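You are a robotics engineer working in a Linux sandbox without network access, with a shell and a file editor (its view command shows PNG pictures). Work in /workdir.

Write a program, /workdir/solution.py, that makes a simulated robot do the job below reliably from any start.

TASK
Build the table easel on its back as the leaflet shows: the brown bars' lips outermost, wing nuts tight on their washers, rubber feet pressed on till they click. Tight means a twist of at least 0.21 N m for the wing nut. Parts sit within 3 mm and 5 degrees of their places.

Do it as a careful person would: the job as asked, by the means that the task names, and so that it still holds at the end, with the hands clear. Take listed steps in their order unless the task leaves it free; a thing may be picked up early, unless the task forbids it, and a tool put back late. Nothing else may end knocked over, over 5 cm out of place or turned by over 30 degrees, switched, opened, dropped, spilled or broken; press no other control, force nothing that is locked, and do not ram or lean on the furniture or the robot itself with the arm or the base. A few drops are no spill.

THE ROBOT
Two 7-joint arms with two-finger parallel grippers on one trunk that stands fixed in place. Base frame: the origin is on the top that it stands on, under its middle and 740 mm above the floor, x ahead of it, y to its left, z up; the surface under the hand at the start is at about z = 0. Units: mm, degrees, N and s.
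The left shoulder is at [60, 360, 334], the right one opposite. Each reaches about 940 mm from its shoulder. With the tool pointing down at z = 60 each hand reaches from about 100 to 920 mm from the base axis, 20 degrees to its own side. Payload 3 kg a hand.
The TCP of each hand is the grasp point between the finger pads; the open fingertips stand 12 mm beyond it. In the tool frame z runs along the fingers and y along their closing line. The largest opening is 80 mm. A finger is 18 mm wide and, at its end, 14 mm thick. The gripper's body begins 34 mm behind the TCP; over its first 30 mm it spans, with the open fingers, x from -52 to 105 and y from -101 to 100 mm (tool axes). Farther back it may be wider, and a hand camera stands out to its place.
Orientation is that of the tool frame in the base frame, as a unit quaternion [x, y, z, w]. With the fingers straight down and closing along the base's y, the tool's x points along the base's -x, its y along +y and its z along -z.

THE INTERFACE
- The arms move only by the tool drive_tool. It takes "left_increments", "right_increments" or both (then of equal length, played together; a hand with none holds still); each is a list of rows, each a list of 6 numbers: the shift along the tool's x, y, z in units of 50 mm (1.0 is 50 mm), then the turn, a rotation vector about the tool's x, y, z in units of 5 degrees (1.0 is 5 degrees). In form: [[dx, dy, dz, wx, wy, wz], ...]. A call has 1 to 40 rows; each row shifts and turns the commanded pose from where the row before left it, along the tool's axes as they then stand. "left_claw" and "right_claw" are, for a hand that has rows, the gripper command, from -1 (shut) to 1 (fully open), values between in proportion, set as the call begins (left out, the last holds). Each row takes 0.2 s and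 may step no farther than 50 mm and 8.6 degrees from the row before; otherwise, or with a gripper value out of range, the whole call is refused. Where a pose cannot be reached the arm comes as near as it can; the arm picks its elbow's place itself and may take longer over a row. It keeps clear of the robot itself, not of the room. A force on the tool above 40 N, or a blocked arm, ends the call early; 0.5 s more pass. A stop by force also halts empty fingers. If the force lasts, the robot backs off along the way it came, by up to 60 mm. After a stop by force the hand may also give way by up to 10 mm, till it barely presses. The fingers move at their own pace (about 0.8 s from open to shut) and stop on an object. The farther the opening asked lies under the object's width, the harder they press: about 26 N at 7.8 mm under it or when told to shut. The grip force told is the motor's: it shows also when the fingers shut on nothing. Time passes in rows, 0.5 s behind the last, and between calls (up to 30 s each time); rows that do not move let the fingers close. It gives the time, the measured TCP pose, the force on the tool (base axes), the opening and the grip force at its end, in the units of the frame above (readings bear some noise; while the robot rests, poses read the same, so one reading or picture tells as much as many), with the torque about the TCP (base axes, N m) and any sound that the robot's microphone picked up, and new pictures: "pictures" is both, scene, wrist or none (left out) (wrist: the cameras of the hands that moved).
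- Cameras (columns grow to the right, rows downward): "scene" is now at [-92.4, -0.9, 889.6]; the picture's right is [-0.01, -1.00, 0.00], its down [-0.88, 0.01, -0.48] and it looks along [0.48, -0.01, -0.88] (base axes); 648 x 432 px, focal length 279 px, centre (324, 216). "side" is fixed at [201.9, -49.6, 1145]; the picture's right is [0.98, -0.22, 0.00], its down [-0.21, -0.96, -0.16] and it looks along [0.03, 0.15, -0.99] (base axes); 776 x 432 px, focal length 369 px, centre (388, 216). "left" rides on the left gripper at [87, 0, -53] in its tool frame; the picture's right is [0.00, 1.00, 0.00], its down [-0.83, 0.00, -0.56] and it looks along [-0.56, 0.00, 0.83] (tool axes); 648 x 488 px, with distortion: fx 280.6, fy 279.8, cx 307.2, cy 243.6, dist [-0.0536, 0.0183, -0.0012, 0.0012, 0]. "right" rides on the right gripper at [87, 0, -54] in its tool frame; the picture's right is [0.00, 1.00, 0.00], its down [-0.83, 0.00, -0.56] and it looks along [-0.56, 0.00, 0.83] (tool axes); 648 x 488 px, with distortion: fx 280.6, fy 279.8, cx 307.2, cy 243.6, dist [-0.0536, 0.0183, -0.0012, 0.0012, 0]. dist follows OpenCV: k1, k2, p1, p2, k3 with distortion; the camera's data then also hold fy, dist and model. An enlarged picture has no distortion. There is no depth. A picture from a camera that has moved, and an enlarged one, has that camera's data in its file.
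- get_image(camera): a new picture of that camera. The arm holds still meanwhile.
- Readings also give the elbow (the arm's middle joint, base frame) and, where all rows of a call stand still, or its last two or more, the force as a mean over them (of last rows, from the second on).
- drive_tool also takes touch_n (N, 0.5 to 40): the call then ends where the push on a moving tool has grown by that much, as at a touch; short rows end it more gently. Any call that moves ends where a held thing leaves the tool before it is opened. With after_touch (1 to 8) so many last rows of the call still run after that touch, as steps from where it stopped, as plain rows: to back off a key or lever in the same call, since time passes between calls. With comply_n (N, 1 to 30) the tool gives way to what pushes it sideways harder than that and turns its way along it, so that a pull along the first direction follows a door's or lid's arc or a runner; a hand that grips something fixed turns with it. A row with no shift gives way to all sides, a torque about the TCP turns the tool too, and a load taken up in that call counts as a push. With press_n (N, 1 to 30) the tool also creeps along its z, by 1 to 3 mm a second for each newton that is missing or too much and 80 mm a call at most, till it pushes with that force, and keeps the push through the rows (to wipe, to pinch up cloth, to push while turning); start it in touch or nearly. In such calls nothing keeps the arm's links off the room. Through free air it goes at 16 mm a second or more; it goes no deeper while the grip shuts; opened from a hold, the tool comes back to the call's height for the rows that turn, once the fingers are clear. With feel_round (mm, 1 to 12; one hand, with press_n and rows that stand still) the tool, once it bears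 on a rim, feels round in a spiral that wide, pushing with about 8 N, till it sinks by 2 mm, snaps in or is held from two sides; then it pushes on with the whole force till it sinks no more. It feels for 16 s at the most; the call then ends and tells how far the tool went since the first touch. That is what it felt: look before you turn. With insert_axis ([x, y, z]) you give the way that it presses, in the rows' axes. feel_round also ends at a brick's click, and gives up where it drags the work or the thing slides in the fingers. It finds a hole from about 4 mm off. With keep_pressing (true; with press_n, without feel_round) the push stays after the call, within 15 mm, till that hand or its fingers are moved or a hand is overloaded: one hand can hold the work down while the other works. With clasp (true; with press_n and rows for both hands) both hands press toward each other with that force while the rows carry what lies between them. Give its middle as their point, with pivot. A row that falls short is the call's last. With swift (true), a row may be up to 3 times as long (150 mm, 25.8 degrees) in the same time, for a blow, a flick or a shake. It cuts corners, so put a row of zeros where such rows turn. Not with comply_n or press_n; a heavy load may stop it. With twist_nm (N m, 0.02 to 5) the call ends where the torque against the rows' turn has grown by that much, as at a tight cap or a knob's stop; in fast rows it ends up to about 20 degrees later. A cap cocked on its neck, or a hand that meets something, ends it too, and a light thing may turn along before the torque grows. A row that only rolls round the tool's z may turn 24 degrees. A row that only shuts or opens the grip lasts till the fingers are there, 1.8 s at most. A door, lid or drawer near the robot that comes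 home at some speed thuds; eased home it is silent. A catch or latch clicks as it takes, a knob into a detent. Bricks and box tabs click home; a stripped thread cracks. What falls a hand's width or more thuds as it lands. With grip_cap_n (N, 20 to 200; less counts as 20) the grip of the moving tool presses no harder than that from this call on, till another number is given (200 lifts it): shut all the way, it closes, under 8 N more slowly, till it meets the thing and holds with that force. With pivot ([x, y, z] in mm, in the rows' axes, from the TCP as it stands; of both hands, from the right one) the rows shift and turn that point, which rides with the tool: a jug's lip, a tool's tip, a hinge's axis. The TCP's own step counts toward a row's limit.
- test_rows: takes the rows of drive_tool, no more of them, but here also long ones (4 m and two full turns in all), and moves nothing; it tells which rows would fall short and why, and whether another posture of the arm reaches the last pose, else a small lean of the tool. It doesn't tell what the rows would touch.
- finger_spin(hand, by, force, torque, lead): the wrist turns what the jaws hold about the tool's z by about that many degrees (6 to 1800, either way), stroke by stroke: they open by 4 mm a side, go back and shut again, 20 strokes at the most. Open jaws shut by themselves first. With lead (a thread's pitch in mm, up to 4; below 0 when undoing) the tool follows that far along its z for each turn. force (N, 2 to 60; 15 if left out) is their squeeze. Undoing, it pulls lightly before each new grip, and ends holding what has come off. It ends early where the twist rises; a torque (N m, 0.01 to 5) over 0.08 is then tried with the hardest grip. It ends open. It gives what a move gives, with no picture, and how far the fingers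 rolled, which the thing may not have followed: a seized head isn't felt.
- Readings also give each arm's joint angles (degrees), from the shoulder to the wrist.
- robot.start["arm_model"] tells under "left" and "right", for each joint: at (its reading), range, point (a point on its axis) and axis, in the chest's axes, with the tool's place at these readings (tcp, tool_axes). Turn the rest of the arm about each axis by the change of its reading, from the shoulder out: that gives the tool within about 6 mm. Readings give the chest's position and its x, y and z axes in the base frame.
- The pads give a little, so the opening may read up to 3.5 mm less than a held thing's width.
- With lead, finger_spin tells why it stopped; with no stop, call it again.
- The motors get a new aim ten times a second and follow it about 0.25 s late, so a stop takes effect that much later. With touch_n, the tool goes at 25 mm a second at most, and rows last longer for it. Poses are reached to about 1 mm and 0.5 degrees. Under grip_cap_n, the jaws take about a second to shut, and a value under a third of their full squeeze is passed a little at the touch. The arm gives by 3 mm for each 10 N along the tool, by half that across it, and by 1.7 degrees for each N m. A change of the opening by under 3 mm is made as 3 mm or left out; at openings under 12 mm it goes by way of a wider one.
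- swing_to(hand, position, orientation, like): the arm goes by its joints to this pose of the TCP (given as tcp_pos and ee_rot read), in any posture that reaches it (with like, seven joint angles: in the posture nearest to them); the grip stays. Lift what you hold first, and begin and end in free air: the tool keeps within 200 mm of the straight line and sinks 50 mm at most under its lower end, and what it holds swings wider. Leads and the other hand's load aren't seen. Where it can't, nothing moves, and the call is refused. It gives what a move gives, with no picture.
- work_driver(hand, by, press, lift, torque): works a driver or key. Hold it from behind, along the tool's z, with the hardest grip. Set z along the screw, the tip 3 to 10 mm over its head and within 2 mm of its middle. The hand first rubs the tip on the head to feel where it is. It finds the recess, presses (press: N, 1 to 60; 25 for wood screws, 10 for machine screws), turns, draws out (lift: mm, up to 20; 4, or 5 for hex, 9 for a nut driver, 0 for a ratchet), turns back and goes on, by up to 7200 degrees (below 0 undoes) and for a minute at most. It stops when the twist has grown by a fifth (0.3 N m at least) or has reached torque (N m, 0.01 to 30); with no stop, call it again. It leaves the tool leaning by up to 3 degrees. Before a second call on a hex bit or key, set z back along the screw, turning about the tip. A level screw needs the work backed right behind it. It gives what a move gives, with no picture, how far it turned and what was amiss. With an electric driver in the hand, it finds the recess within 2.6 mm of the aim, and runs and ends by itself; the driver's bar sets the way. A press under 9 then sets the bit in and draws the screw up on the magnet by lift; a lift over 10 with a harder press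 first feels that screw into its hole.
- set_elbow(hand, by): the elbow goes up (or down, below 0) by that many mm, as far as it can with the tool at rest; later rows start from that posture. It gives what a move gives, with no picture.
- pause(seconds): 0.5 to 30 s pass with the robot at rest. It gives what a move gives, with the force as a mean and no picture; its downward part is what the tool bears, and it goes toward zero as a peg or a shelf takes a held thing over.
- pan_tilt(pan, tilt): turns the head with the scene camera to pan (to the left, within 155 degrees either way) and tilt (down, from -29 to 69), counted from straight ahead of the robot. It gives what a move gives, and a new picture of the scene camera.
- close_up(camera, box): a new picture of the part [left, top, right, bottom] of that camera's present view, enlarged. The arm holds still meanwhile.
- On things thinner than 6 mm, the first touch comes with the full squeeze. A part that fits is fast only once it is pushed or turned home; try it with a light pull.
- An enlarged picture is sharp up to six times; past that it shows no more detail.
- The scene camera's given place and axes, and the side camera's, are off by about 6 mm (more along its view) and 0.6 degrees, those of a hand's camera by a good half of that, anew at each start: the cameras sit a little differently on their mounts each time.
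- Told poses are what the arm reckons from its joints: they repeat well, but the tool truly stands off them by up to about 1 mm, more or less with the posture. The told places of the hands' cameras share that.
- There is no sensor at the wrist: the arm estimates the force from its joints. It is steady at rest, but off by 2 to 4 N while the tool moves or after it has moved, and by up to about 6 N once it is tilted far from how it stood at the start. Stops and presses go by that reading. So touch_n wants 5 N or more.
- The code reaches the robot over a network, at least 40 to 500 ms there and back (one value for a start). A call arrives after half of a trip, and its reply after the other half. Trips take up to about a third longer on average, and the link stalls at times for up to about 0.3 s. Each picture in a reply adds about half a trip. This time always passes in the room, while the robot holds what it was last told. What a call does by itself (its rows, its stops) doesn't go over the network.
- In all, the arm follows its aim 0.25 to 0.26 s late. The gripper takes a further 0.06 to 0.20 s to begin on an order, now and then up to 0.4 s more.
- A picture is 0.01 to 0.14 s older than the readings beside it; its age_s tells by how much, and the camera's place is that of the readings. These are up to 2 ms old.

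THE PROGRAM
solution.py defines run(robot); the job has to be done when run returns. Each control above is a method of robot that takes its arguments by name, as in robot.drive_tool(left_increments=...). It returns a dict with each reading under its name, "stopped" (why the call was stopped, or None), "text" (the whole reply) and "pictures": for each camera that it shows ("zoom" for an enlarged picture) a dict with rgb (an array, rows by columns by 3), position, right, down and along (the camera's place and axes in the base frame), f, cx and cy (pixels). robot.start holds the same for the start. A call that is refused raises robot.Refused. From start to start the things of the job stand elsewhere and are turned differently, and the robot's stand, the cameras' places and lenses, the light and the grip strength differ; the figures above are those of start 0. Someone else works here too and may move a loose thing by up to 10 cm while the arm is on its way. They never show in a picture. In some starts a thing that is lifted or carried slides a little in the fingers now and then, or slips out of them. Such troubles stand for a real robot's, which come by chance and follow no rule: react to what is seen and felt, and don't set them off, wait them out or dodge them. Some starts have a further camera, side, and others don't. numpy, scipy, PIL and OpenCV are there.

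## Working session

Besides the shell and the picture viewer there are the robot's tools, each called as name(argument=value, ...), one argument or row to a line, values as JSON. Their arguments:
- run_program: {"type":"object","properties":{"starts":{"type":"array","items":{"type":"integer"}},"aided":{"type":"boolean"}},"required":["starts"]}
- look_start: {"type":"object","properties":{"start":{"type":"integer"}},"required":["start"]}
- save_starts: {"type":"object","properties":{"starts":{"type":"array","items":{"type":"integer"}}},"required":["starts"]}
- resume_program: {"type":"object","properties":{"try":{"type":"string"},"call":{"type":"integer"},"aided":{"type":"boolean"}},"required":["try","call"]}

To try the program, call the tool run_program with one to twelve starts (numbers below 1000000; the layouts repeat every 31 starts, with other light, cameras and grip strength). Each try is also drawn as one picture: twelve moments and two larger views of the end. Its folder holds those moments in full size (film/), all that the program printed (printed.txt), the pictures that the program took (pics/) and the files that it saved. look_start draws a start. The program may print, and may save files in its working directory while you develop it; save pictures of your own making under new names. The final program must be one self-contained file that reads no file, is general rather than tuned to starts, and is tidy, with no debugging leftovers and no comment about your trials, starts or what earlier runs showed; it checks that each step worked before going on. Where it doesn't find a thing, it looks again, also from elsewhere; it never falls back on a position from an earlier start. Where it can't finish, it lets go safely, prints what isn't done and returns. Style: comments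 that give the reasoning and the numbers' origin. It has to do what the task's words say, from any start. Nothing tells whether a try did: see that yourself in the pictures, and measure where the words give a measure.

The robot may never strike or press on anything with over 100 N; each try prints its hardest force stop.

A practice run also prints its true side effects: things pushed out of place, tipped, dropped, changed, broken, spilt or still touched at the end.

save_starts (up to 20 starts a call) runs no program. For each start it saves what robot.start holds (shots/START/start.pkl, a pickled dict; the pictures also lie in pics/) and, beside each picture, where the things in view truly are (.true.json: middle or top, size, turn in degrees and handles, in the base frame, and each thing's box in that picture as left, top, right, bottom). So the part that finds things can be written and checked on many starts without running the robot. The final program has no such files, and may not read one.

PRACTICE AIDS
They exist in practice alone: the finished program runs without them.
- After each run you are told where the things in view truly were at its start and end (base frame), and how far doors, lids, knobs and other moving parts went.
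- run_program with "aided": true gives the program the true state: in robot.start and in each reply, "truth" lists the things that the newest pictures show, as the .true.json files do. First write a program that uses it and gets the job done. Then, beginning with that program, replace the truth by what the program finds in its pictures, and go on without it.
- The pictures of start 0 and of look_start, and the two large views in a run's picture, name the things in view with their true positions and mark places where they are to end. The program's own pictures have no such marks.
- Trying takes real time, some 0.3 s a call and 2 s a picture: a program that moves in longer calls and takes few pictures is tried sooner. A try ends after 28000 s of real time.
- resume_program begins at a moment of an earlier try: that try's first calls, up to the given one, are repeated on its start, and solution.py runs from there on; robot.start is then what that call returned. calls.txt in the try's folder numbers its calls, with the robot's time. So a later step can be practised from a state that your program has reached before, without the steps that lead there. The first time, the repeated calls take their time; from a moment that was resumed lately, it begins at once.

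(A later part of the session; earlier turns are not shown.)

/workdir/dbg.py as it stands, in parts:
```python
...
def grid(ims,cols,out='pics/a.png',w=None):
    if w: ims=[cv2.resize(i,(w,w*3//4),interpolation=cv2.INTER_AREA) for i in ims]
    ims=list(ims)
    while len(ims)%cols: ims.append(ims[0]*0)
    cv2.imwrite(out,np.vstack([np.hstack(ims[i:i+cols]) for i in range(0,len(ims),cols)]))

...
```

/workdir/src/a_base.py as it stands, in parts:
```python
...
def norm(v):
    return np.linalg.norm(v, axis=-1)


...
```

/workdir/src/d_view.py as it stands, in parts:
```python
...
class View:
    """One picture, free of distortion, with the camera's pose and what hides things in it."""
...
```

run_program(
  starts=[0,1,2,3,4,5,6,7,8,9,10,11],
  aided=true,
)

```text
start 0: the program ran to its end; ended at 72 s after 46 calls; force stops 0; side effects: none; picture: runs/023_start0/film.png
truly, at the start (base frame, mm): easel back frame middle [207.0, 146.0, 25.0], turned -34.0 degrees; easel leg middle [370.0, 345.0, 6.0], turned -11.0 degrees; easel leg middle [354.0, 415.0, 6.0], turned 3.0 degrees; easel mast middle [413.0, 478.0, 6.0], turned -170.0 degrees; canvas ledge middle [419.0, -198.0, 16.0], turned -93.0 degrees; top clamp bar middle [482.0, -211.0, 12.0], turned -108.0 degrees; wing nut middle [512.0, -343.0, 9.0], turned -103.0 degrees; wing nut middle [450.0, -319.0, 9.0], turned -179.0 degrees; wing nut middle [207.0, -368.0, 9.0], turned 138.0 degrees; rubber foot middle [102.0, -181.0, 10.0], turned 97.0 degrees; rubber foot middle [187.0, -60.0, 10.0], turned 169.0 degrees; easel leaflet middle [582.0, 74.0, 133.0], turned -91.0 degrees; fittings board middle [290.0, -220.0, 9.0], turned -90.0 degrees
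truly, at the end (base frame, mm): easel back frame middle [207.0, 146.0, 25.0], turned -34.0 degrees; easel leg middle [370.0, 345.0, 6.0], turned -11.0 degrees; easel leg middle [354.0, 415.0, 6.0], turned 3.0 degrees; easel mast middle [413.0, 478.0, 6.0], turned -170.0 degrees; canvas ledge middle [419.0, -198.0, 16.0], turned -93.0 degrees; top clamp bar middle [482.0, -211.0, 12.0], turned -108.0 degrees; easel washer middle [242.0, -142.0, 18.0], turned 90.0 degrees; easel washer middle [242.0, -194.0, 18.0], turned 90.0 degrees; easel washer middle [242.0, -246.0, 18.0], turned 90.0 degrees; easel washer middle [242.0, -298.0, 18.0], turned 90.0 degrees; wing nut middle [379.0, -18.0, 9.0], turned -94.0 degrees; wing nut middle [512.0, -343.0, 9.0], turned -103.0 degrees; wing nut middle [450.0, -319.0, 9.0], turned -179.0 degrees; wing nut middle [207.0, -368.0, 9.0], turned 138.0 degrees; rubber foot middle [102.0, -181.0, 10.0], turned 97.0 degrees; rubber foot middle [187.0, -60.0, 10.0], turned 169.0 degrees

start 1: the program ran to its end; ended at 36 s after 32 calls; force stops 0; side effects: none; picture: runs/023_start1/film.png
truly, at the start (base frame, mm): easel back frame middle [240.0, -249.0, 25.0], turned -110.0 degrees; easel leg middle [327.0, 16.0, 6.0], turned 5.0 degrees; easel leg middle [237.0, 64.0, 6.0], turned 6.0 degrees; easel mast middle [279.0, -47.0, 6.0], turned 174.0 degrees; canvas ledge middle [207.0, -436.0, 16.0], turned -3.0 degrees; top clamp bar middle [422.0, -568.0, 12.0], turned 111.0 degrees; easel washer middle [242.0, -492.0, 18.0], turned 90.0 degrees; easel washer middle [242.0, -544.0, 18.0], turned 90.0 degrees; easel washer middle [242.0, -596.0, 18.0], turned 90.0 degrees; easel washer middle [242.0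, -648.0, 18.0], turned 90.0 degrees; wing nut middle [445.0, -691.0, 9.0], turned 86.0 degrees; wing nut middle [138.0, -643.0, 9.0], turned 47.0 degrees; wing nut middle [392.0, -353.0, 9.0], turned 121.0 degrees; wing nut middle [535.0, -539.0, 9.0], turned -16.0 degrees; rubber foot middle [412.0, -410.0, 10.0], turned -157.0 degrees; rubber foot middle [192.0, -735.0, 10.0], turned 50.0 degrees
truly, at the end (base frame, mm): easel back frame middle [240.0, -249.0, 25.0], turned -110.0 degrees; easel leg middle [327.0, 16.0, 6.0], turned 5.0 degrees; easel leg middle [237.0, 64.0, 6.0], turned 6.0 degrees; easel mast middle [279.0, -47.0, 6.0], turned 174.0 degrees; canvas ledge middle [207.0, -436.0, 16.0], turned -3.0 degrees; top clamp bar middle [422.0, -568.0, 12.0], turned 111.0 degrees; easel washer middle [242.0, -492.0, 18.0], turned 90.0 degrees; easel washer middle [242.0, -544.0, 18.0], turned 90.0 degrees; easel washer middle [242.0, -596.0, 18.0], turned 90.0 degrees; easel washer middle [242.0, -648.0, 18.0], turned 90.0 degrees; wing nut middle [445.0, -691.0, 9.0], turned 86.0 degrees; wing nut middle [138.0, -643.0, 9.0], turned 47.0 degrees; wing nut middle [392.0, -353.0, 9.0], turned 121.0 degrees; wing nut middle [535.0, -539.0, 9.0], turned -16.0 degrees; rubber foot middle [412.0, -410.0, 10.0], turned -157.0 degrees; rubber foot middle [192.0, -735.0, 10.0], turned 50.0 degrees

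start 2: the program ran to its end; ended at 83 s after 46 calls; force stops 0; side effects: none; picture: runs/023_start2/film.png
truly, at the start (base frame, mm): easel back frame middle [213.0, 148.0, 25.0], turned -170.0 degrees; easel leg middle [365.0, 317.0, 6.0], turned 2.0 degrees; easel leg middle [272.0, 377.0, 6.0], turned 11.0 degrees; easel mast middle [364.0, 467.0, 6.0], turned 0.0 degrees; canvas ledge middle [432.0, -295.0, 16.0], turned -90.0 degrees; top clamp bar middle [544.0, -264.0, 12.0], turned 4.0 degrees; easel washer middle [253.0, -229.0, 18.0], turned 89.0 degrees; easel washer middle [252.0, -281.0, 18.0], turned 89.0 degrees; easel washer middle [251.0, -333.0, 18.0], turned 89.0 degrees; easel washer middle [249.0, -385.0, 18.0], turned 89.0 degrees; wing nut middle [162.0, -268.0, 9.0], turned -121.0 degrees; wing nut middle [187.0, -91.0, 9.0], turned 148.0 degrees; wing nut middle [308.0, -102.0, 9.0], turned 178.0 degrees; wing nut middle [44.0, -86.0, 9.0], turned 137.0 degrees; rubber foot middle [290.0, -301.0, 19.0], turned -123.0 degrees; rubber foot middle [419.0, -15.0, 10.0], turned 127.0 degrees
truly, at the end (base frame, mm): easel back frame middle [213.0, 148.0, 25.0], turned -170.0 degrees; easel leg middle [365.0, 317.0, 6.0], turned 2.0 degrees; easel leg middle [272.0, 377.0, 6.0], turned 11.0 degrees; easel mast middle [364.0, 467.0, 6.0], turned 0.0 degrees; canvas ledge middle [432.0, -295.0, 16.0], turned -90.0 degrees; top clamp bar middle [544.0, -264.0, 12.0], turned 4.0 degrees; easel washer middle [253.0, -229.0, 18.0], turned 89.0 degrees; easel washer middle [252.0, -281.0, 18.0], turned 89.0 degrees; easel washer middle [251.0, -333.0, 18.0], turned 89.0 degrees; easel washer middle [249.0, -385.0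, 18.0], turned 89.0 degrees; wing nut middle [162.0, -268.0, 9.0], turned -121.0 degrees; wing nut middle [187.0, -91.0, 9.0], turned 148.0 degrees; wing nut middle [308.0, -102.0, 9.0], turned 178.0 degrees; wing nut middle [44.0, -86.0, 9.0], turned 137.0 degrees; rubber foot middle [290.0, -301.0, 19.0], turned -123.0 degrees; rubber foot middle [419.0, -15.0, 10.0], turned 127.0 degrees

start 3: the program ran to its end; ended at 70 s after 48 calls; force stops 0; side effects: none; picture: runs/023_start3/film.png
truly, at the start (base frame, mm): easel back frame middle [245.0, 217.0, 25.0], turned -9.0 degrees; easel leg middle [269.0, 361.0, 6.0], turned -1.0 degrees; easel leg middle [285.0, 471.0, 6.0], turned 1.0 degrees; easel mast middle [217.0, 564.0, 6.0], turned 20.0 degrees; canvas ledge middle [423.0, -255.0, 16.0], turned 102.0 degrees; top clamp bar middle [242.0, 28.0, 12.0], turned -169.0 degrees; easel washer middle [242.0, -92.0, 18.0], turned 90.0 degrees; easel washer middle [242.0, -144.0, 18.0], turned 90.0 degrees; easel washer middle [242.0, -196.0, 18.0], turned 90.0 degrees; easel washer middle [242.0, -248.0, 18.0], turned 90.0 degrees; wing nut middle [375.0, 10.0, 9.0], turned 64.0 degrees; wing nut middle [350.0, -337.0, 9.0], turned -30.0 degrees; wing nut middle [564.0, -165.0, 9.0], turned 53.0 degrees; wing nut middle [87.0, -133.0, 9.0], turned 70.0 degrees; rubber foot middle [336.0, -244.0, 19.0], turned -72.0 degrees; rubber foot middle [426.0, 86.0, 10.0], turned 146.0 degrees
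truly, at the end (base frame, mm): easel back frame middle [245.0, 217.0, 25.0], turned -9.0 degrees; easel leg middle [269.0, 361.0, 6.0], turned -1.0 degrees; easel leg middle [285.0, 471.0, 6.0], turned 1.0 degrees; easel mast middle [217.0, 564.0, 6.0], turned 20.0 degrees; canvas ledge middle [423.0, -255.0, 16.0], turned 102.0 degrees; top clamp bar middle [242.0, 28.0, 12.0], turned -169.0 degrees; easel washer middle [242.0, -92.0, 18.0], turned 90.0 degrees; easel washer middle [242.0, -144.0, 18.0], turned 90.0 degrees; easel washer middle [242.0, -196.0, 18.0], turned 90.0 degrees; easel washer middle [242.0, -248.0, 18.0], turned 90.0 degrees; wing nut middle [375.0, 10.0, 9.0], turned 64.0 degrees; wing nut middle [350.0, -337.0, 9.0], turned -30.0 degrees; wing nut middle [564.0, -165.0, 9.0], turned 53.0 degrees; wing nut middle [87.0, -133.0, 9.0], turned 70.0 degrees; rubber foot middle [336.0, -244.0, 19.0], turned -72.0 degrees; rubber foot middle [426.0, 86.0, 10.0], turned 146.0 degrees

start 4: the program ran to its end; ended at 62 s after 41 calls; force stops 0; side effects: none; picture: runs/023_start4/film.png
truly, at the start (base frame, mm): easel back frame middle [298.0, -310.0, 25.0], turned 0.0 degrees; easel leg middle [350.0, -83.0, 6.0], turned -2.0 degrees; easel leg middle [398.0, -14.0, 6.0], turned -3.0 degrees; easel mast middle [251.0, -154.0, 6.0], turned 4.0 degrees; canvas ledge middle [343.0, -626.0, 16.0], turned -90.0 degrees; top clamp bar middle [453.0, -753.0, 12.0], turned 109.0 degrees; easel washer middle [158.0, -599.0, 18.0], turned 101.0 degrees; easel washer middle [168.0, -650.0, 18.0], turned 101.0 degrees; easel washer middle [178.0, -701.0, 18.0], turned 101.0 degrees; easel washer middle [188.0, -752.0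, 18.0], turned 101.0 degrees; wing nut middle [311.0, -814.0, 9.0], turned -45.0 degrees; wing nut middle [142.0, -868.0, 9.0], turned 89.0 degrees; wing nut middle [516.0, -632.0, 9.0], turned 76.0 degrees; wing nut middle [285.0, -451.0, 9.0], turned 117.0 degrees; rubber foot middle [355.0, -442.0, 10.0], turned 3.0 degrees; rubber foot middle [252.0, -692.0, 19.0], turned -80.0 degrees
truly, at the end (base frame, mm): easel back frame middle [298.0, -310.0, 25.0], turned 0.0 degrees; easel leg middle [350.0, -83.0, 6.0], turned -2.0 degrees; easel leg middle [398.0, -14.0, 6.0], turned -3.0 degrees; easel mast middle [251.0, -154.0, 6.0], turned 4.0 degrees; canvas ledge middle [343.0, -626.0, 16.0], turned -90.0 degrees; top clamp bar middle [453.0, -753.0, 12.0], turned 109.0 degrees; easel washer middle [158.0, -599.0, 18.0], turned 101.0 degrees; easel washer middle [168.0, -650.0, 18.0], turned 101.0 degrees; easel washer middle [178.0, -701.0, 18.0], turned 101.0 degrees; easel washer middle [188.0, -752.0, 18.0], turned 101.0 degrees; wing nut middle [311.0, -814.0, 9.0], turned -45.0 degrees; wing nut middle [142.0, -868.0, 9.0], turned 89.0 degrees; wing nut middle [516.0, -632.0, 9.0], turned 76.0 degrees; wing nut middle [285.0, -451.0, 9.0], turned 117.0 degrees; rubber foot middle [355.0, -442.0, 10.0], turned 3.0 degrees; rubber foot middle [252.0, -692.0, 19.0], turned -80.0 degrees

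start 5: the program ran to its end; ended at 86 s after 58 calls; force stops 0; side effects: none; picture: runs/023_start5/film.png
truly, at the start (base frame, mm): easel back frame middle [255.0, 61.0, 25.0], turned -93.0 degrees; easel leg middle [269.0, 224.0, 6.0], turned -11.0 degrees; easel leg middle [308.0, 405.0, 6.0], turned 20.0 degrees; easel mast middle [341.0, 513.0, 6.0], turned 178.0 degrees; canvas ledge middle [534.0, -322.0, 16.0], turned -82.0 degrees; top clamp bar middle [185.0, -425.0, 12.0], turned -23.0 degrees; easel washer middle [264.0, -134.0, 18.0], turned 92.0 degrees; easel washer middle [265.0, -186.0, 18.0], turned 92.0 degrees; easel washer middle [267.0, -238.0, 18.0], turned 92.0 degrees; easel washer middle [268.0, -290.0, 18.0], turned 92.0 degrees; wing nut middle [422.0, -108.0, 9.0], turned 137.0 degrees; wing nut middle [103.0, -185.0, 9.0], turned 70.0 degrees; wing nut middle [455.0, -311.0, 9.0], turned 18.0 degrees; wing nut middle [47.0, -73.0, 9.0], turned -53.0 degrees; rubber foot middle [363.0, -91.0, 8.0], turned -171.0 degrees; rubber foot middle [371.0, -153.0, 19.0], turned 23.0 degrees
truly, at the end (base frame, mm): easel back frame middle [255.0, 61.0, 25.0], turned -93.0 degrees; easel leg middle [269.0, 224.0, 6.0], turned -11.0 degrees; easel leg middle [308.0, 405.0, 6.0], turned 20.0 degrees; easel mast middle [341.0, 513.0, 6.0], turned 178.0 degrees; canvas ledge middle [534.0, -322.0, 16.0], turned -82.0 degrees; top clamp bar middle [185.0, -425.0, 12.0], turned -23.0 degrees; easel washer middle [264.0, -134.0, 18.0], turned 92.0 degrees; easel washer middle [265.0, -186.0, 18.0], turned 92.0 degrees; easel washer middle [267.0, -238.0, 18.0], turned 92.0 degrees; easel washer middle [268.0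, -290.0, 18.0], turned 92.0 degrees; wing nut middle [422.0, -108.0, 9.0], turned 137.0 degrees; wing nut middle [103.0, -185.0, 9.0], turned 70.0 degrees; wing nut middle [455.0, -311.0, 9.0], turned 18.0 degrees; wing nut middle [47.0, -73.0, 9.0], turned -53.0 degrees; rubber foot middle [363.0, -91.0, 8.0], turned -171.0 degrees; rubber foot middle [371.0, -153.0, 19.0], turned 23.0 degrees

start 6: the program ran to its end; ended at 62 s after 43 calls; force stops 0; side effects: none; picture: runs/023_start6/film.png
truly, at the start (base frame, mm): easel back frame middle [212.0, 180.0, 25.0], turned -21.0 degrees; easel leg middle [319.0, 406.0, 6.0], turned 7.0 degrees; easel leg middle [343.0, 468.0, 6.0], turned -2.0 degrees; easel mast middle [253.0, 553.0, 6.0], turned -8.0 degrees; canvas ledge middle [368.0, -256.0, 16.0], turned 90.0 degrees; top clamp bar middle [96.0, -175.0, 12.0], turned -51.0 degrees; easel washer middle [192.0, -92.0, 18.0], turned 90.0 degrees; easel washer middle [192.0, -144.0, 18.0], turned 90.0 degrees; easel washer middle [192.0, -196.0, 18.0], turned 90.0 degrees; easel washer middle [192.0, -248.0, 18.0], turned 90.0 degrees; wing nut middle [308.0, 16.0, 9.0], turned -18.0 degrees; wing nut middle [300.0, -72.0, 18.0], turned 74.0 degrees; wing nut middle [262.0, -367.0, 9.0], turned 10.0 degrees; wing nut middle [244.0, -187.0, 18.0], turned -146.0 degrees; rubber foot middle [366.0, 1.0, 10.0], turned 86.0 degrees; rubber foot middle [280.0, -290.0, 10.0], turned 104.0 degrees
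truly, at the end (base frame, mm): easel back frame middle [212.0, 180.0, 25.0], turned -21.0 degrees; easel leg middle [319.0, 406.0, 6.0], turned 7.0 degrees; easel leg middle [343.0, 468.0, 6.0], turned -2.0 degrees; easel mast middle [253.0, 553.0, 6.0], turned -8.0 degrees; canvas ledge middle [368.0, -256.0, 16.0], turned 90.0 degrees; top clamp bar middle [96.0, -175.0, 12.0], turned -51.0 degrees; easel washer middle [192.0, -92.0, 18.0], turned 90.0 degrees; easel washer middle [192.0, -144.0, 18.0], turned 90.0 degrees; easel washer middle [192.0, -196.0, 18.0], turned 90.0 degrees; easel washer middle [192.0, -248.0, 18.0], turned 90.0 degrees; wing nut middle [308.0, 16.0, 9.0], turned -18.0 degrees; wing nut middle [300.0, -72.0, 18.0], turned 74.0 degrees; wing nut middle [262.0, -367.0, 9.0], turned 10.0 degrees; wing nut middle [244.0, -187.0, 18.0], turned -146.0 degrees; rubber foot middle [366.0, 1.0, 10.0], turned 86.0 degrees; rubber foot middle [280.0, -290.0, 10.0], turned 104.0 degrees

start 7: the program ran to its end; ended at 103 s after 61 calls; force stops 0; side effects: none; picture: runs/023_start7/film.png
truly, at the start (base frame, mm): easel back frame middle [295.0, 179.0, 25.0], turned -18.0 degrees; easel leg middle [292.0, 369.0, 6.0], turned -18.0 degrees; easel leg middle [338.0, 466.0, 6.0], turned 7.0 degrees; easel mast middle [227.0, 525.0, 6.0], turned -177.0 degrees; canvas ledge middle [420.0, -82.0, 16.0], turned -88.0 degrees; top clamp bar middle [437.0, -304.0, 12.0], turned -64.0 degrees; easel washer middle [242.0, -144.0, 18.0], turned 90.0 degrees; easel washer middle [242.0, -248.0, 18.0], turned 90.0 degrees; wing nut middle [378.0, -184.0, 5.0], turned -110.0 degrees; wing nut middle [113.0, -91.0, 9.0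], turned -161.0 degrees; wing nut middle [166.0, -204.0, 9.0], turned -27.0 degrees; wing nut middle [105.0, 16.0, 9.0], turned -21.0 degrees; rubber foot middle [197.0, 18.0, 10.0], turned -98.0 degrees; rubber foot middle [485.0, -102.0, 10.0], turned 144.0 degrees; easel leaflet middle [580.0, 162.0, 133.0], turned -86.0 degrees; fittings board middle [290.0, -170.0, 9.0], turned -90.0 degrees
truly, at the end (base frame, mm): easel back frame middle [295.0, 179.0, 25.0], turned -18.0 degrees; easel leg middle [292.0, 369.0, 6.0], turned -18.0 degrees; easel leg middle [338.0, 466.0, 6.0], turned 7.0 degrees; easel mast middle [227.0, 525.0, 6.0], turned -177.0 degrees; canvas ledge middle [420.0, -82.0, 16.0], turned -88.0 degrees; top clamp bar middle [437.0, -304.0, 12.0], turned -64.0 degrees; easel washer middle [242.0, -92.0, 18.0], turned 90.0 degrees; easel washer middle [242.0, -144.0, 18.0], turned 90.0 degrees; easel washer middle [242.0, -196.0, 18.0], turned 90.0 degrees; easel washer middle [242.0, -248.0, 18.0], turned 90.0 degrees; wing nut middle [378.0, -184.0, 5.0], turned -110.0 degrees; wing nut middle [113.0, -91.0, 9.0], turned -161.0 degrees; wing nut middle [166.0, -204.0, 9.0], turned -27.0 degrees; wing nut middle [105.0, 16.0, 9.0], turned -21.0 degrees; rubber foot middle [197.0, 18.0, 10.0], turned -98.0 degrees; rubber foot middle [485.0, -102.0, 10.0], turned 144.0 degrees

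start 8: the program ran to its end; ended at 59 s after 42 calls; force stops 0; side effects: none; picture: runs/023_start8/film.png
truly, at the start (base frame, mm): easel back frame middle [222.0, 148.0, 25.0], turned 58.0 degrees; easel leg middle [400.0, 372.0, 6.0], turned 4.0 degrees; easel leg middle [386.0, 423.0, 6.0], turned 0.0 degrees; easel mast middle [428.0, 505.0, 6.0], turned 163.0 degrees; canvas ledge middle [416.0, -204.0, 16.0], turned -88.0 degrees; top clamp bar middle [476.0, -239.0, 12.0], turned -98.0 degrees; easel washer middle [226.0, -202.0, 18.0], turned 101.0 degrees; easel washer middle [236.0, -253.0, 18.0], turned 101.0 degrees; easel washer middle [246.0, -305.0, 18.0], turned 101.0 degrees; easel washer middle [256.0, -356.0, 18.0], turned 101.0 degrees; wing nut middle [356.0, -112.0, 9.0], turned 73.0 degrees; wing nut middle [446.0, -380.0, 9.0], turned 84.0 degrees; wing nut middle [295.0, -380.0, 11.0], turned 118.0 degrees; wing nut middle [231.0, -91.0, 9.0], turned 66.0 degrees; rubber foot middle [664.0, -189.0, 10.0], turned 43.0 degrees; rubber foot middle [531.0, -170.0, 10.0], turned 47.0 degrees
truly, at the end (base frame, mm): easel back frame middle [222.0, 148.0, 25.0], turned 58.0 degrees; easel leg middle [400.0, 372.0, 6.0], turned 4.0 degrees; easel leg middle [386.0, 423.0, 6.0], turned 0.0 degrees; easel mast middle [428.0, 505.0, 6.0], turned 163.0 degrees; canvas ledge middle [416.0, -204.0, 16.0], turned -88.0 degrees; top clamp bar middle [476.0, -239.0, 12.0], turned -98.0 degrees; easel washer middle [226.0, -202.0, 18.0], turned 101.0 degrees; easel washer middle [236.0, -253.0, 18.0], turned 101.0 degrees; easel washer middle [246.0, -305.0, 18.0], turned 101.0 degrees; easel washer middle [256.0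, -356.0, 18.0], turned 101.0 degrees; wing nut middle [356.0, -112.0, 9.0], turned 73.0 degrees; wing nut middle [446.0, -380.0, 9.0], turned 84.0 degrees; wing nut middle [295.0, -380.0, 11.0], turned 118.0 degrees; wing nut middle [231.0, -91.0, 9.0], turned 66.0 degrees; rubber foot middle [664.0, -189.0, 10.0], turned 43.0 degrees; rubber foot middle [531.0, -170.0, 10.0], turned 47.0 degrees

start 9: the program ran to its end; ended at 72 s after 46 calls; force stops 0; side effects: none; picture: runs/023_start9/film.png
truly, at the start (base frame, mm): easel back frame middle [224.0, 160.0, 25.0], turned 33.0 degrees; easel leg middle [410.0, 412.0, 6.0], turned 5.0 degrees; easel leg middle [377.0, 471.0, 6.0], turned 6.0 degrees; easel mast middle [383.0, 563.0, 6.0], turned -12.0 degrees; canvas ledge middle [393.0, -177.0, 16.0], turned -89.0 degrees; top clamp bar middle [511.0, -240.0, 12.0], turned -69.0 degrees; easel washer middle [241.0, -135.0, 18.0], turned 87.0 degrees; easel washer middle [239.0, -187.0, 18.0], turned 87.0 degrees; easel washer middle [237.0, -239.0, 18.0], turned 87.0 degrees; easel washer middle [234.0, -291.0, 18.0], turned 87.0 degrees; wing nut middle [340.0, -146.0, 18.0], turned -111.0 degrees; wing nut middle [155.0, -81.0, 9.0], turned 55.0 degrees; wing nut middle [110.0, -149.0, 9.0], turned 123.0 degrees; wing nut middle [289.0, -47.0, 9.0], turned -73.0 degrees; rubber foot middle [448.0, -248.0, 10.0], turned 68.0 degrees; rubber foot middle [157.0, -168.0, 10.0], turned 177.0 degrees
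truly, at the end (base frame, mm): easel back frame middle [224.0, 160.0, 25.0], turned 33.0 degrees; easel leg middle [410.0, 412.0, 6.0], turned 5.0 degrees; easel leg middle [377.0, 471.0, 6.0], turned 6.0 degrees; easel mast middle [383.0, 563.0, 6.0], turned -12.0 degrees; canvas ledge middle [393.0, -177.0, 16.0], turned -89.0 degrees; top clamp bar middle [511.0, -240.0, 12.0], turned -69.0 degrees; easel washer middle [241.0, -135.0, 18.0], turned 87.0 degrees; easel washer middle [239.0, -187.0, 18.0], turned 87.0 degrees; easel washer middle [237.0, -239.0, 18.0], turned 87.0 degrees; easel washer middle [234.0, -291.0, 18.0], turned 87.0 degrees; wing nut middle [340.0, -146.0, 18.0], turned -111.0 degrees; wing nut middle [155.0, -81.0, 9.0], turned 55.0 degrees; wing nut middle [110.0, -149.0, 9.0], turned 123.0 degrees; wing nut middle [289.0, -47.0, 9.0], turned -73.0 degrees; rubber foot middle [448.0, -248.0, 10.0], turned 68.0 degrees; rubber foot middle [157.0, -168.0, 10.0], turned 177.0 degrees

start 10: the program ran to its end; ended at 71 s after 45 calls; force stops 0; side effects: none; picture: runs/023_start10/film.png
truly, at the start (base frame, mm): easel back frame middle [236.0, 155.0, 25.0], turned 84.0 degrees; easel leg middle [324.0, 330.0, 6.0], turned 4.0 degrees; easel leg middle [335.0, 378.0, 6.0], turned 3.0 degrees; easel mast middle [352.0, 464.0, 6.0], turned -164.0 degrees; canvas ledge middle [409.0, -249.0, 16.0], turned 96.0 degrees; top clamp bar middle [205.0, -114.0, 12.0], turned -9.0 degrees; easel washer middle [237.0, -189.0, 18.0], turned 94.0 degrees; easel washer middle [241.0, -241.0, 18.0], turned 94.0 degrees; easel washer middle [244.0, -293.0, 18.0], turned 94.0 degrees; easel washer middle [247.0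, -345.0, 18.0], turned 94.0 degrees; wing nut middle [339.0, -248.0, 18.0], turned 63.0 degrees; wing nut middle [168.0, -398.0, 9.0], turned 141.0 degrees; wing nut middle [353.0, -61.0, 9.0], turned 24.0 degrees; wing nut middle [346.0, -411.0, 9.0], turned -117.0 degrees; rubber foot middle [481.0, -293.0, 10.0], turned -31.0 degrees; rubber foot middle [519.0, -254.0, 10.0], turned 5.0 degrees
truly, at the end (base frame, mm): easel back frame middle [236.0, 155.0, 25.0], turned 84.0 degrees; easel leg middle [324.0, 330.0, 6.0], turned 4.0 degrees; easel leg middle [335.0, 378.0, 6.0], turned 3.0 degrees; easel mast middle [352.0, 464.0, 6.0], turned -164.0 degrees; canvas ledge middle [409.0, -249.0, 16.0], turned 96.0 degrees; top clamp bar middle [205.0, -114.0, 12.0], turned -9.0 degrees; easel washer middle [237.0, -189.0, 18.0], turned 94.0 degrees; easel washer middle [241.0, -241.0, 18.0], turned 94.0 degrees; easel washer middle [244.0, -293.0, 18.0], turned 94.0 degrees; easel washer middle [247.0, -345.0, 18.0], turned 94.0 degrees; wing nut middle [339.0, -248.0, 18.0], turned 63.0 degrees; wing nut middle [168.0, -398.0, 9.0], turned 141.0 degrees; wing nut middle [353.0, -61.0, 9.0], turned 24.0 degrees; wing nut middle [346.0, -411.0, 9.0], turned -117.0 degrees; rubber foot middle [481.0, -293.0, 10.0], turned -31.0 degrees; rubber foot middle [519.0, -254.0, 10.0], turned 5.0 degrees

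start 11: the program ran to its end; ended at 45 s after 34 calls; force stops 0; side effects: none; picture: runs/023_start11/film.png
truly, at the start (base frame, mm): easel back frame middle [293.0, -427.0, 25.0], turned -20.0 degrees; easel leg middle [442.0, -206.0, 6.0], turned 5.0 degrees; easel leg middle [345.0, -153.0, 6.0], turned 5.0 degrees; easel mast middle [464.0, -33.0, 6.0], turned 152.0 degrees; canvas ledge middle [416.0, -793.0, 16.0], turned -97.0 degrees; top clamp bar middle [549.0, -790.0, 12.0], turned -115.0 degrees; easel washer middle [228.0, -709.0, 18.0], turned 92.0 degrees; easel washer middle [230.0, -761.0, 18.0], turned 92.0 degrees; easel washer middle [232.0, -813.0, 18.0], turned 92.0 degrees; easel washer middle [235.0, -865.0, 18.0], turned 92.0 degrees; wing nut middle [372.0, -619.0, 9.0], turned 84.0 degrees; wing nut middle [81.0, -574.0, 9.0], turned 123.0 degrees; wing nut middle [327.0, -903.0, 5.0], turned 174.0 degrees; wing nut middle [185.0, -973.0, 9.0], turned 156.0 degrees; rubber foot middle [132.0, -662.0, 10.0], turned -69.0 degrees; rubber foot middle [162.0, -813.0, 10.0], turned -4.0 degrees
truly, at the end (base frame, mm): easel back frame middle [293.0, -427.0, 25.0], turned -20.0 degrees; easel leg middle [442.0, -206.0, 6.0], turned 5.0 degrees; easel leg middle [345.0, -153.0, 6.0], turned 5.0 degrees; easel mast middle [464.0, -33.0, 6.0], turned 152.0 degrees; canvas ledge middle [416.0, -793.0, 16.0], turned -97.0 degrees; top clamp bar middle [549.0, -790.0, 12.0], turned -115.0 degrees; easel washer middle [228.0, -709.0, 18.0], turned 92.0 degrees; easel washer middle [230.0, -761.0, 18.0], turned 92.0 degrees; easel washer middle [232.0, -813.0, 18.0], turned 92.0 degrees; easel washer middle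 [235.0, -865.0, 18.0], turned 92.0 degrees; wing nut middle [372.0, -619.0, 9.0], turned 84.0 degrees; wing nut middle [81.0, -574.0, 9.0], turned 123.0 degrees; wing nut middle [327.0, -903.0, 5.0], turned 174.0 degrees; wing nut middle [185.0, -973.0, 9.0], turned 156.0 degrees; rubber foot middle [132.0, -662.0, 10.0], turned -69.0 degrees; rubber foot middle [162.0, -813.0, 10.0], turned -4.0 degrees
```

```bash
cd /workdir && cat runs/023_start0/log.txt; for s in 1 4 5 7 11; do echo == $s; tail -n +8 runs/023_start$s/log.txt | cut -c1-150; done; grep -l Traceback runs/023*/log.txt
cat >> dbg.py <<'E'

def load_view(d,fix=None):
    v=View.__new__(View); v.__dict__.update(d); v.rgb=v.rgb.astype(np.float32)
    if fix is not None: v.T=v.told@fix
    return v
def load_cap(s,run='023'):
    c=pickle.load(open(f'runs/{run}_start{s}/cap.pkl','rb'))
    for k in ('survey','cal','pads'): c[k]=[load_view(d) for d in c.get(k,[])]
    T=[]
    for t in c['truth']:
        if not any(o['name']==t['name'] and norm(np.subtract(o['centre'],t['centre']))<3 for o in T): T.append(t)
    c['truth']=T
    return c
E
cat > t.py <<'E'
from dbg import *
c=load_cap(0); d=load_cap(5)
grid([v.rgb.astype(np.uint8)[...,::-1] for v in c['cal'][:6]+c['pads']+d['pads'][:2]],4,w=480)
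for s in range(12):
    print(s,[(t['name'][:10],np.round(t['centre']).tolist(),t['size'],t['yaw']) for t in load_cap(s)['truth'] if 'leaflet' in t['name']])
print(sorted(set((t['name'],tuple(t['size'])) for s in range(12) for t in load_cap(s)['truth'] if not any(k in t['name'] for k in ('easel','pan')))))
E
python3 t.py
```

```text
left 560 5.7 0.01501472199999998
left 330 8.6 0.007564061000000066
left 100 14.8 0.015438986000000043
right -800 17.3 0.007941022999999992
right -590 19.8 0.007400850999999986
right -360 22.5 0.008039563999999944
right -130 29.3 0.016304415000000017
right 0 no plan
right 0 34.6 0.01103023000000003 [  36.   17.   36. -134.  -18.  146.   57.]
right 70 37.8 0.008114562000000047 [  22.   16.   50. -132.  -20.  141.  -12.]
right 140 42.7 0.08347910000000003 [  24.   20.   48. -124.  -21.  135.  -83.]
right -50 48.8 0.01678652700000005 [  50.   11.   24. -133.   -8.  142.  102.]
right 0 no plan
left 0 60.9 0.027810613000000206 [ -32.  -30.  -23. -154.  -10.  106.   54.]
left 0 no plan
left 70 no plan
left 140 65.5 0.012295838000000003 [ -16.  -47.  -57. -170.  -50.  128.  -66.]
left -50 no plan
left 0 71.2 0.0123697410000001 [ -36.  -47.  -22. -170.  -20.  123.   60.]
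== 1
right 0 28.9 0.007297429999999938 [   9.  -41.   23. -162.   12.  103.   33.]
right 0 no plan
right 70 no plan
right 140 no plan
right -50 no plan
right 0 31.1 0.03965404099999992 [ -19.  -86.   53. -172.   52.   89.    0.]
left 0 no plan
left 0 no plan
Traceback (most recent call last):
  File "solution.py", line 917, in run
    t=time.process_time(); A[h].travel(space,plan); print(h,dy,link.reading['t'],time.process_time()-t,A[h].q.round(),file=f)
                           ~~~~~~~~~~~^^^^^^^^^^^^
  File "solution.py", line 857, in travel
    raise Trouble(f"the {self.hand} arm found no way")
<run_path>.Trouble: the left arm found no way

== 4
right 0 33.9 0.006207789999999935 [  17.  -31.   -5. -157.   -2.  106.   48.]
right 0 no plan
right 70 no plan
right 140 39.6 0.07844375999999997 [ -39.  -54.   59. -172.   55.  121. -138.]
right -50 no plan
right 0 44.5 0.06547347999999986 [ -39.  -74.   53. -168.   51.   99.    4.]
left 0 no plan
left 0 56.2 0.06366258800000013 [-50.  42. -25. -90.  21. 128.  33.]
left 70 59.4 0.00656181900000008 [-43.  44. -37. -86.  30. 121. -42.]
Traceback (most recent call last):
  File "solution.py", line 917, in run
    t=time.process_time(); A[h].travel(space,plan); print(h,dy,link.reading['t'],time.process_time()-t,A[h].q.round(),file=f)
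                           ~~~~~~~~~~~^^^^^^^^^^^^
  File "solution.py", line 850, in travel
    self.go(*poses)
    ~~~~~~~^^^^^^^^
  File "solution.py", line 742, in go
    if self.judge(reply, part[-1][:3, 3] - part[0][:3, 3]):
       ~~~~~~~~~~^^^^^^^^^^^^^^^^^^^^^^^^^^^^^^^^^^^^^^^^^
  File "solution.py", line 758, in judge
    raise Trouble(f"the {self.hand} arm fell short or met something")
<run_path>.Trouble: the left arm fell short or met something

== 5
right 0 36.2 0.0070847809999999845 [  30.   10.   36. -116.   -5.  104.   49.]
right 0 38.2 0.005498327999999941 [  29.    6.   35. -147.   -8.  152.   51.]
right 70 41.6 0.007208699999999957 [  24.    2.   40. -145.   -2.  146.  -25.]
right 140 44.7 0.007645662999999914 [  20.    6.   42. -137.   -7.  141.  -94.]
right -50 51.1 0.012043197999999977 [  31.    1.   35. -146.   -1.  146.   97.]
right 0 53.7 0.006805019999999828 [  32.   -5.   33. -136.    4.  132.   42.]
left 0 65.5 0.021194141000000055 [ -14.  -13.  -42. -138.   -8.  108.   52.]
left 0 67.6 0.006124578000000103 [ -18.  -13.  -44. -166.  -21.  155.   60.]
left 70 72.5 0.08866098699999991 [ -52.  -16.   -7. -164.   -3.  148.  -24.]
left 140 75.6 0.00683787899999988 [  -0.  -25.  -65. -155.  -35.  138.  -73.]
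left -50 82.0 0.011829818999999908 [ -34.  -17.  -25. -164.  -14.  148.  106.]
left 0 84.6 0.0065291899999999625 [ -24.  -27.  -34. -154.  -19.  130.   59.]
== 7
right 0 41.0 0.011609167000000031 [ 49.  31.  23. -84. -10.  93.  52.]
right 0 43.4 0.006860982000000071 [  44.   23.   22. -122.  -14.  142.   54.]
right 70 47.2 0.008557492 [  31.   23.   35. -119.  -19.  136.  -13.]
right 140 50.6 0.008699364000000043 [  22.   31.   46. -109.  -28.  128.  -80.]
right -50 58.1 0.016592694000000074 [  51.   19.   17. -120.   -9.  138.  102.]
right 0 61.0 0.0077086720000001385 [  43.   17.   25. -110.   -8.  125.   50.]
left 0 73.5 0.027827728999999968 [ -21.  -21.  -17. -148.   -6.  108.   50.]
left 0 79.8 0.089264177 [ -85.  -35.   65. -173.   56.  141.    8.]
left 70 86.8 0.11955039500000009 [  12.  -51.  -67. -170.  -60.  124.   13.]
left 140 90.3 0.13434526599999996 [  19.  -53.  -70. -162.  -60.  120.  -58.]
left -50 97.3 0.12187672599999999 [  14.  -50.  -65. -170.  -58.  126.  136.]
left 0 101.2 0.10110326599999997 [ -32.  -36.   -6. -165.   -4.  129.   48.]
== 11
right 0 32.8 0.008417003000000034 [   3.  -33.  -19. -157.   -9.  105.   54.]
right 0 no plan
right 70 no plan
right 140 38.6 0.07903867000000009 [  26.  -58.  -62. -172.  -58.  118.  -61.]
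right -50 no plan
right 0 43.3 0.10109688500000003 [  36.  -76.  -54. -168.  -53.   97.   87.]
left 0 no plan
left 0 no plan
left 70 no plan
left 140 no plan
left -50 no plan
left 0 no plan
runs/023_start1/log.txt
runs/023_start10/log.txt
runs/023_start4/log.txt
runs/023_start8/log.txt
0 [('easel leaf', [582.0, 74.0, 133.0], [420.0, 193.0, 265.0], -91.0)]
1 []
2 []
3 []
4 []
5 []
6 []
7 [('easel leaf', [580.0, 162.0, 133.0], [420.0, 193.0, 265.0], -86.0)]
8 []
9 []
10 []
11 []
[('brush rest', (90.0, 28.0, 17.0)), ('canvas ledge', (184.0, 24.0, 32.0)), ('fittings board', (200.0, 140.0, 17.0)), ('rubber foot', (18.0, 18.0, 20.0)), ('top clamp bar', (108.0, 24.0, 24.0)), ('watercolour brush', (9.0, 9.0, 159.0)), ('wing nut', (33.0, 14.0, 18.0))]
```

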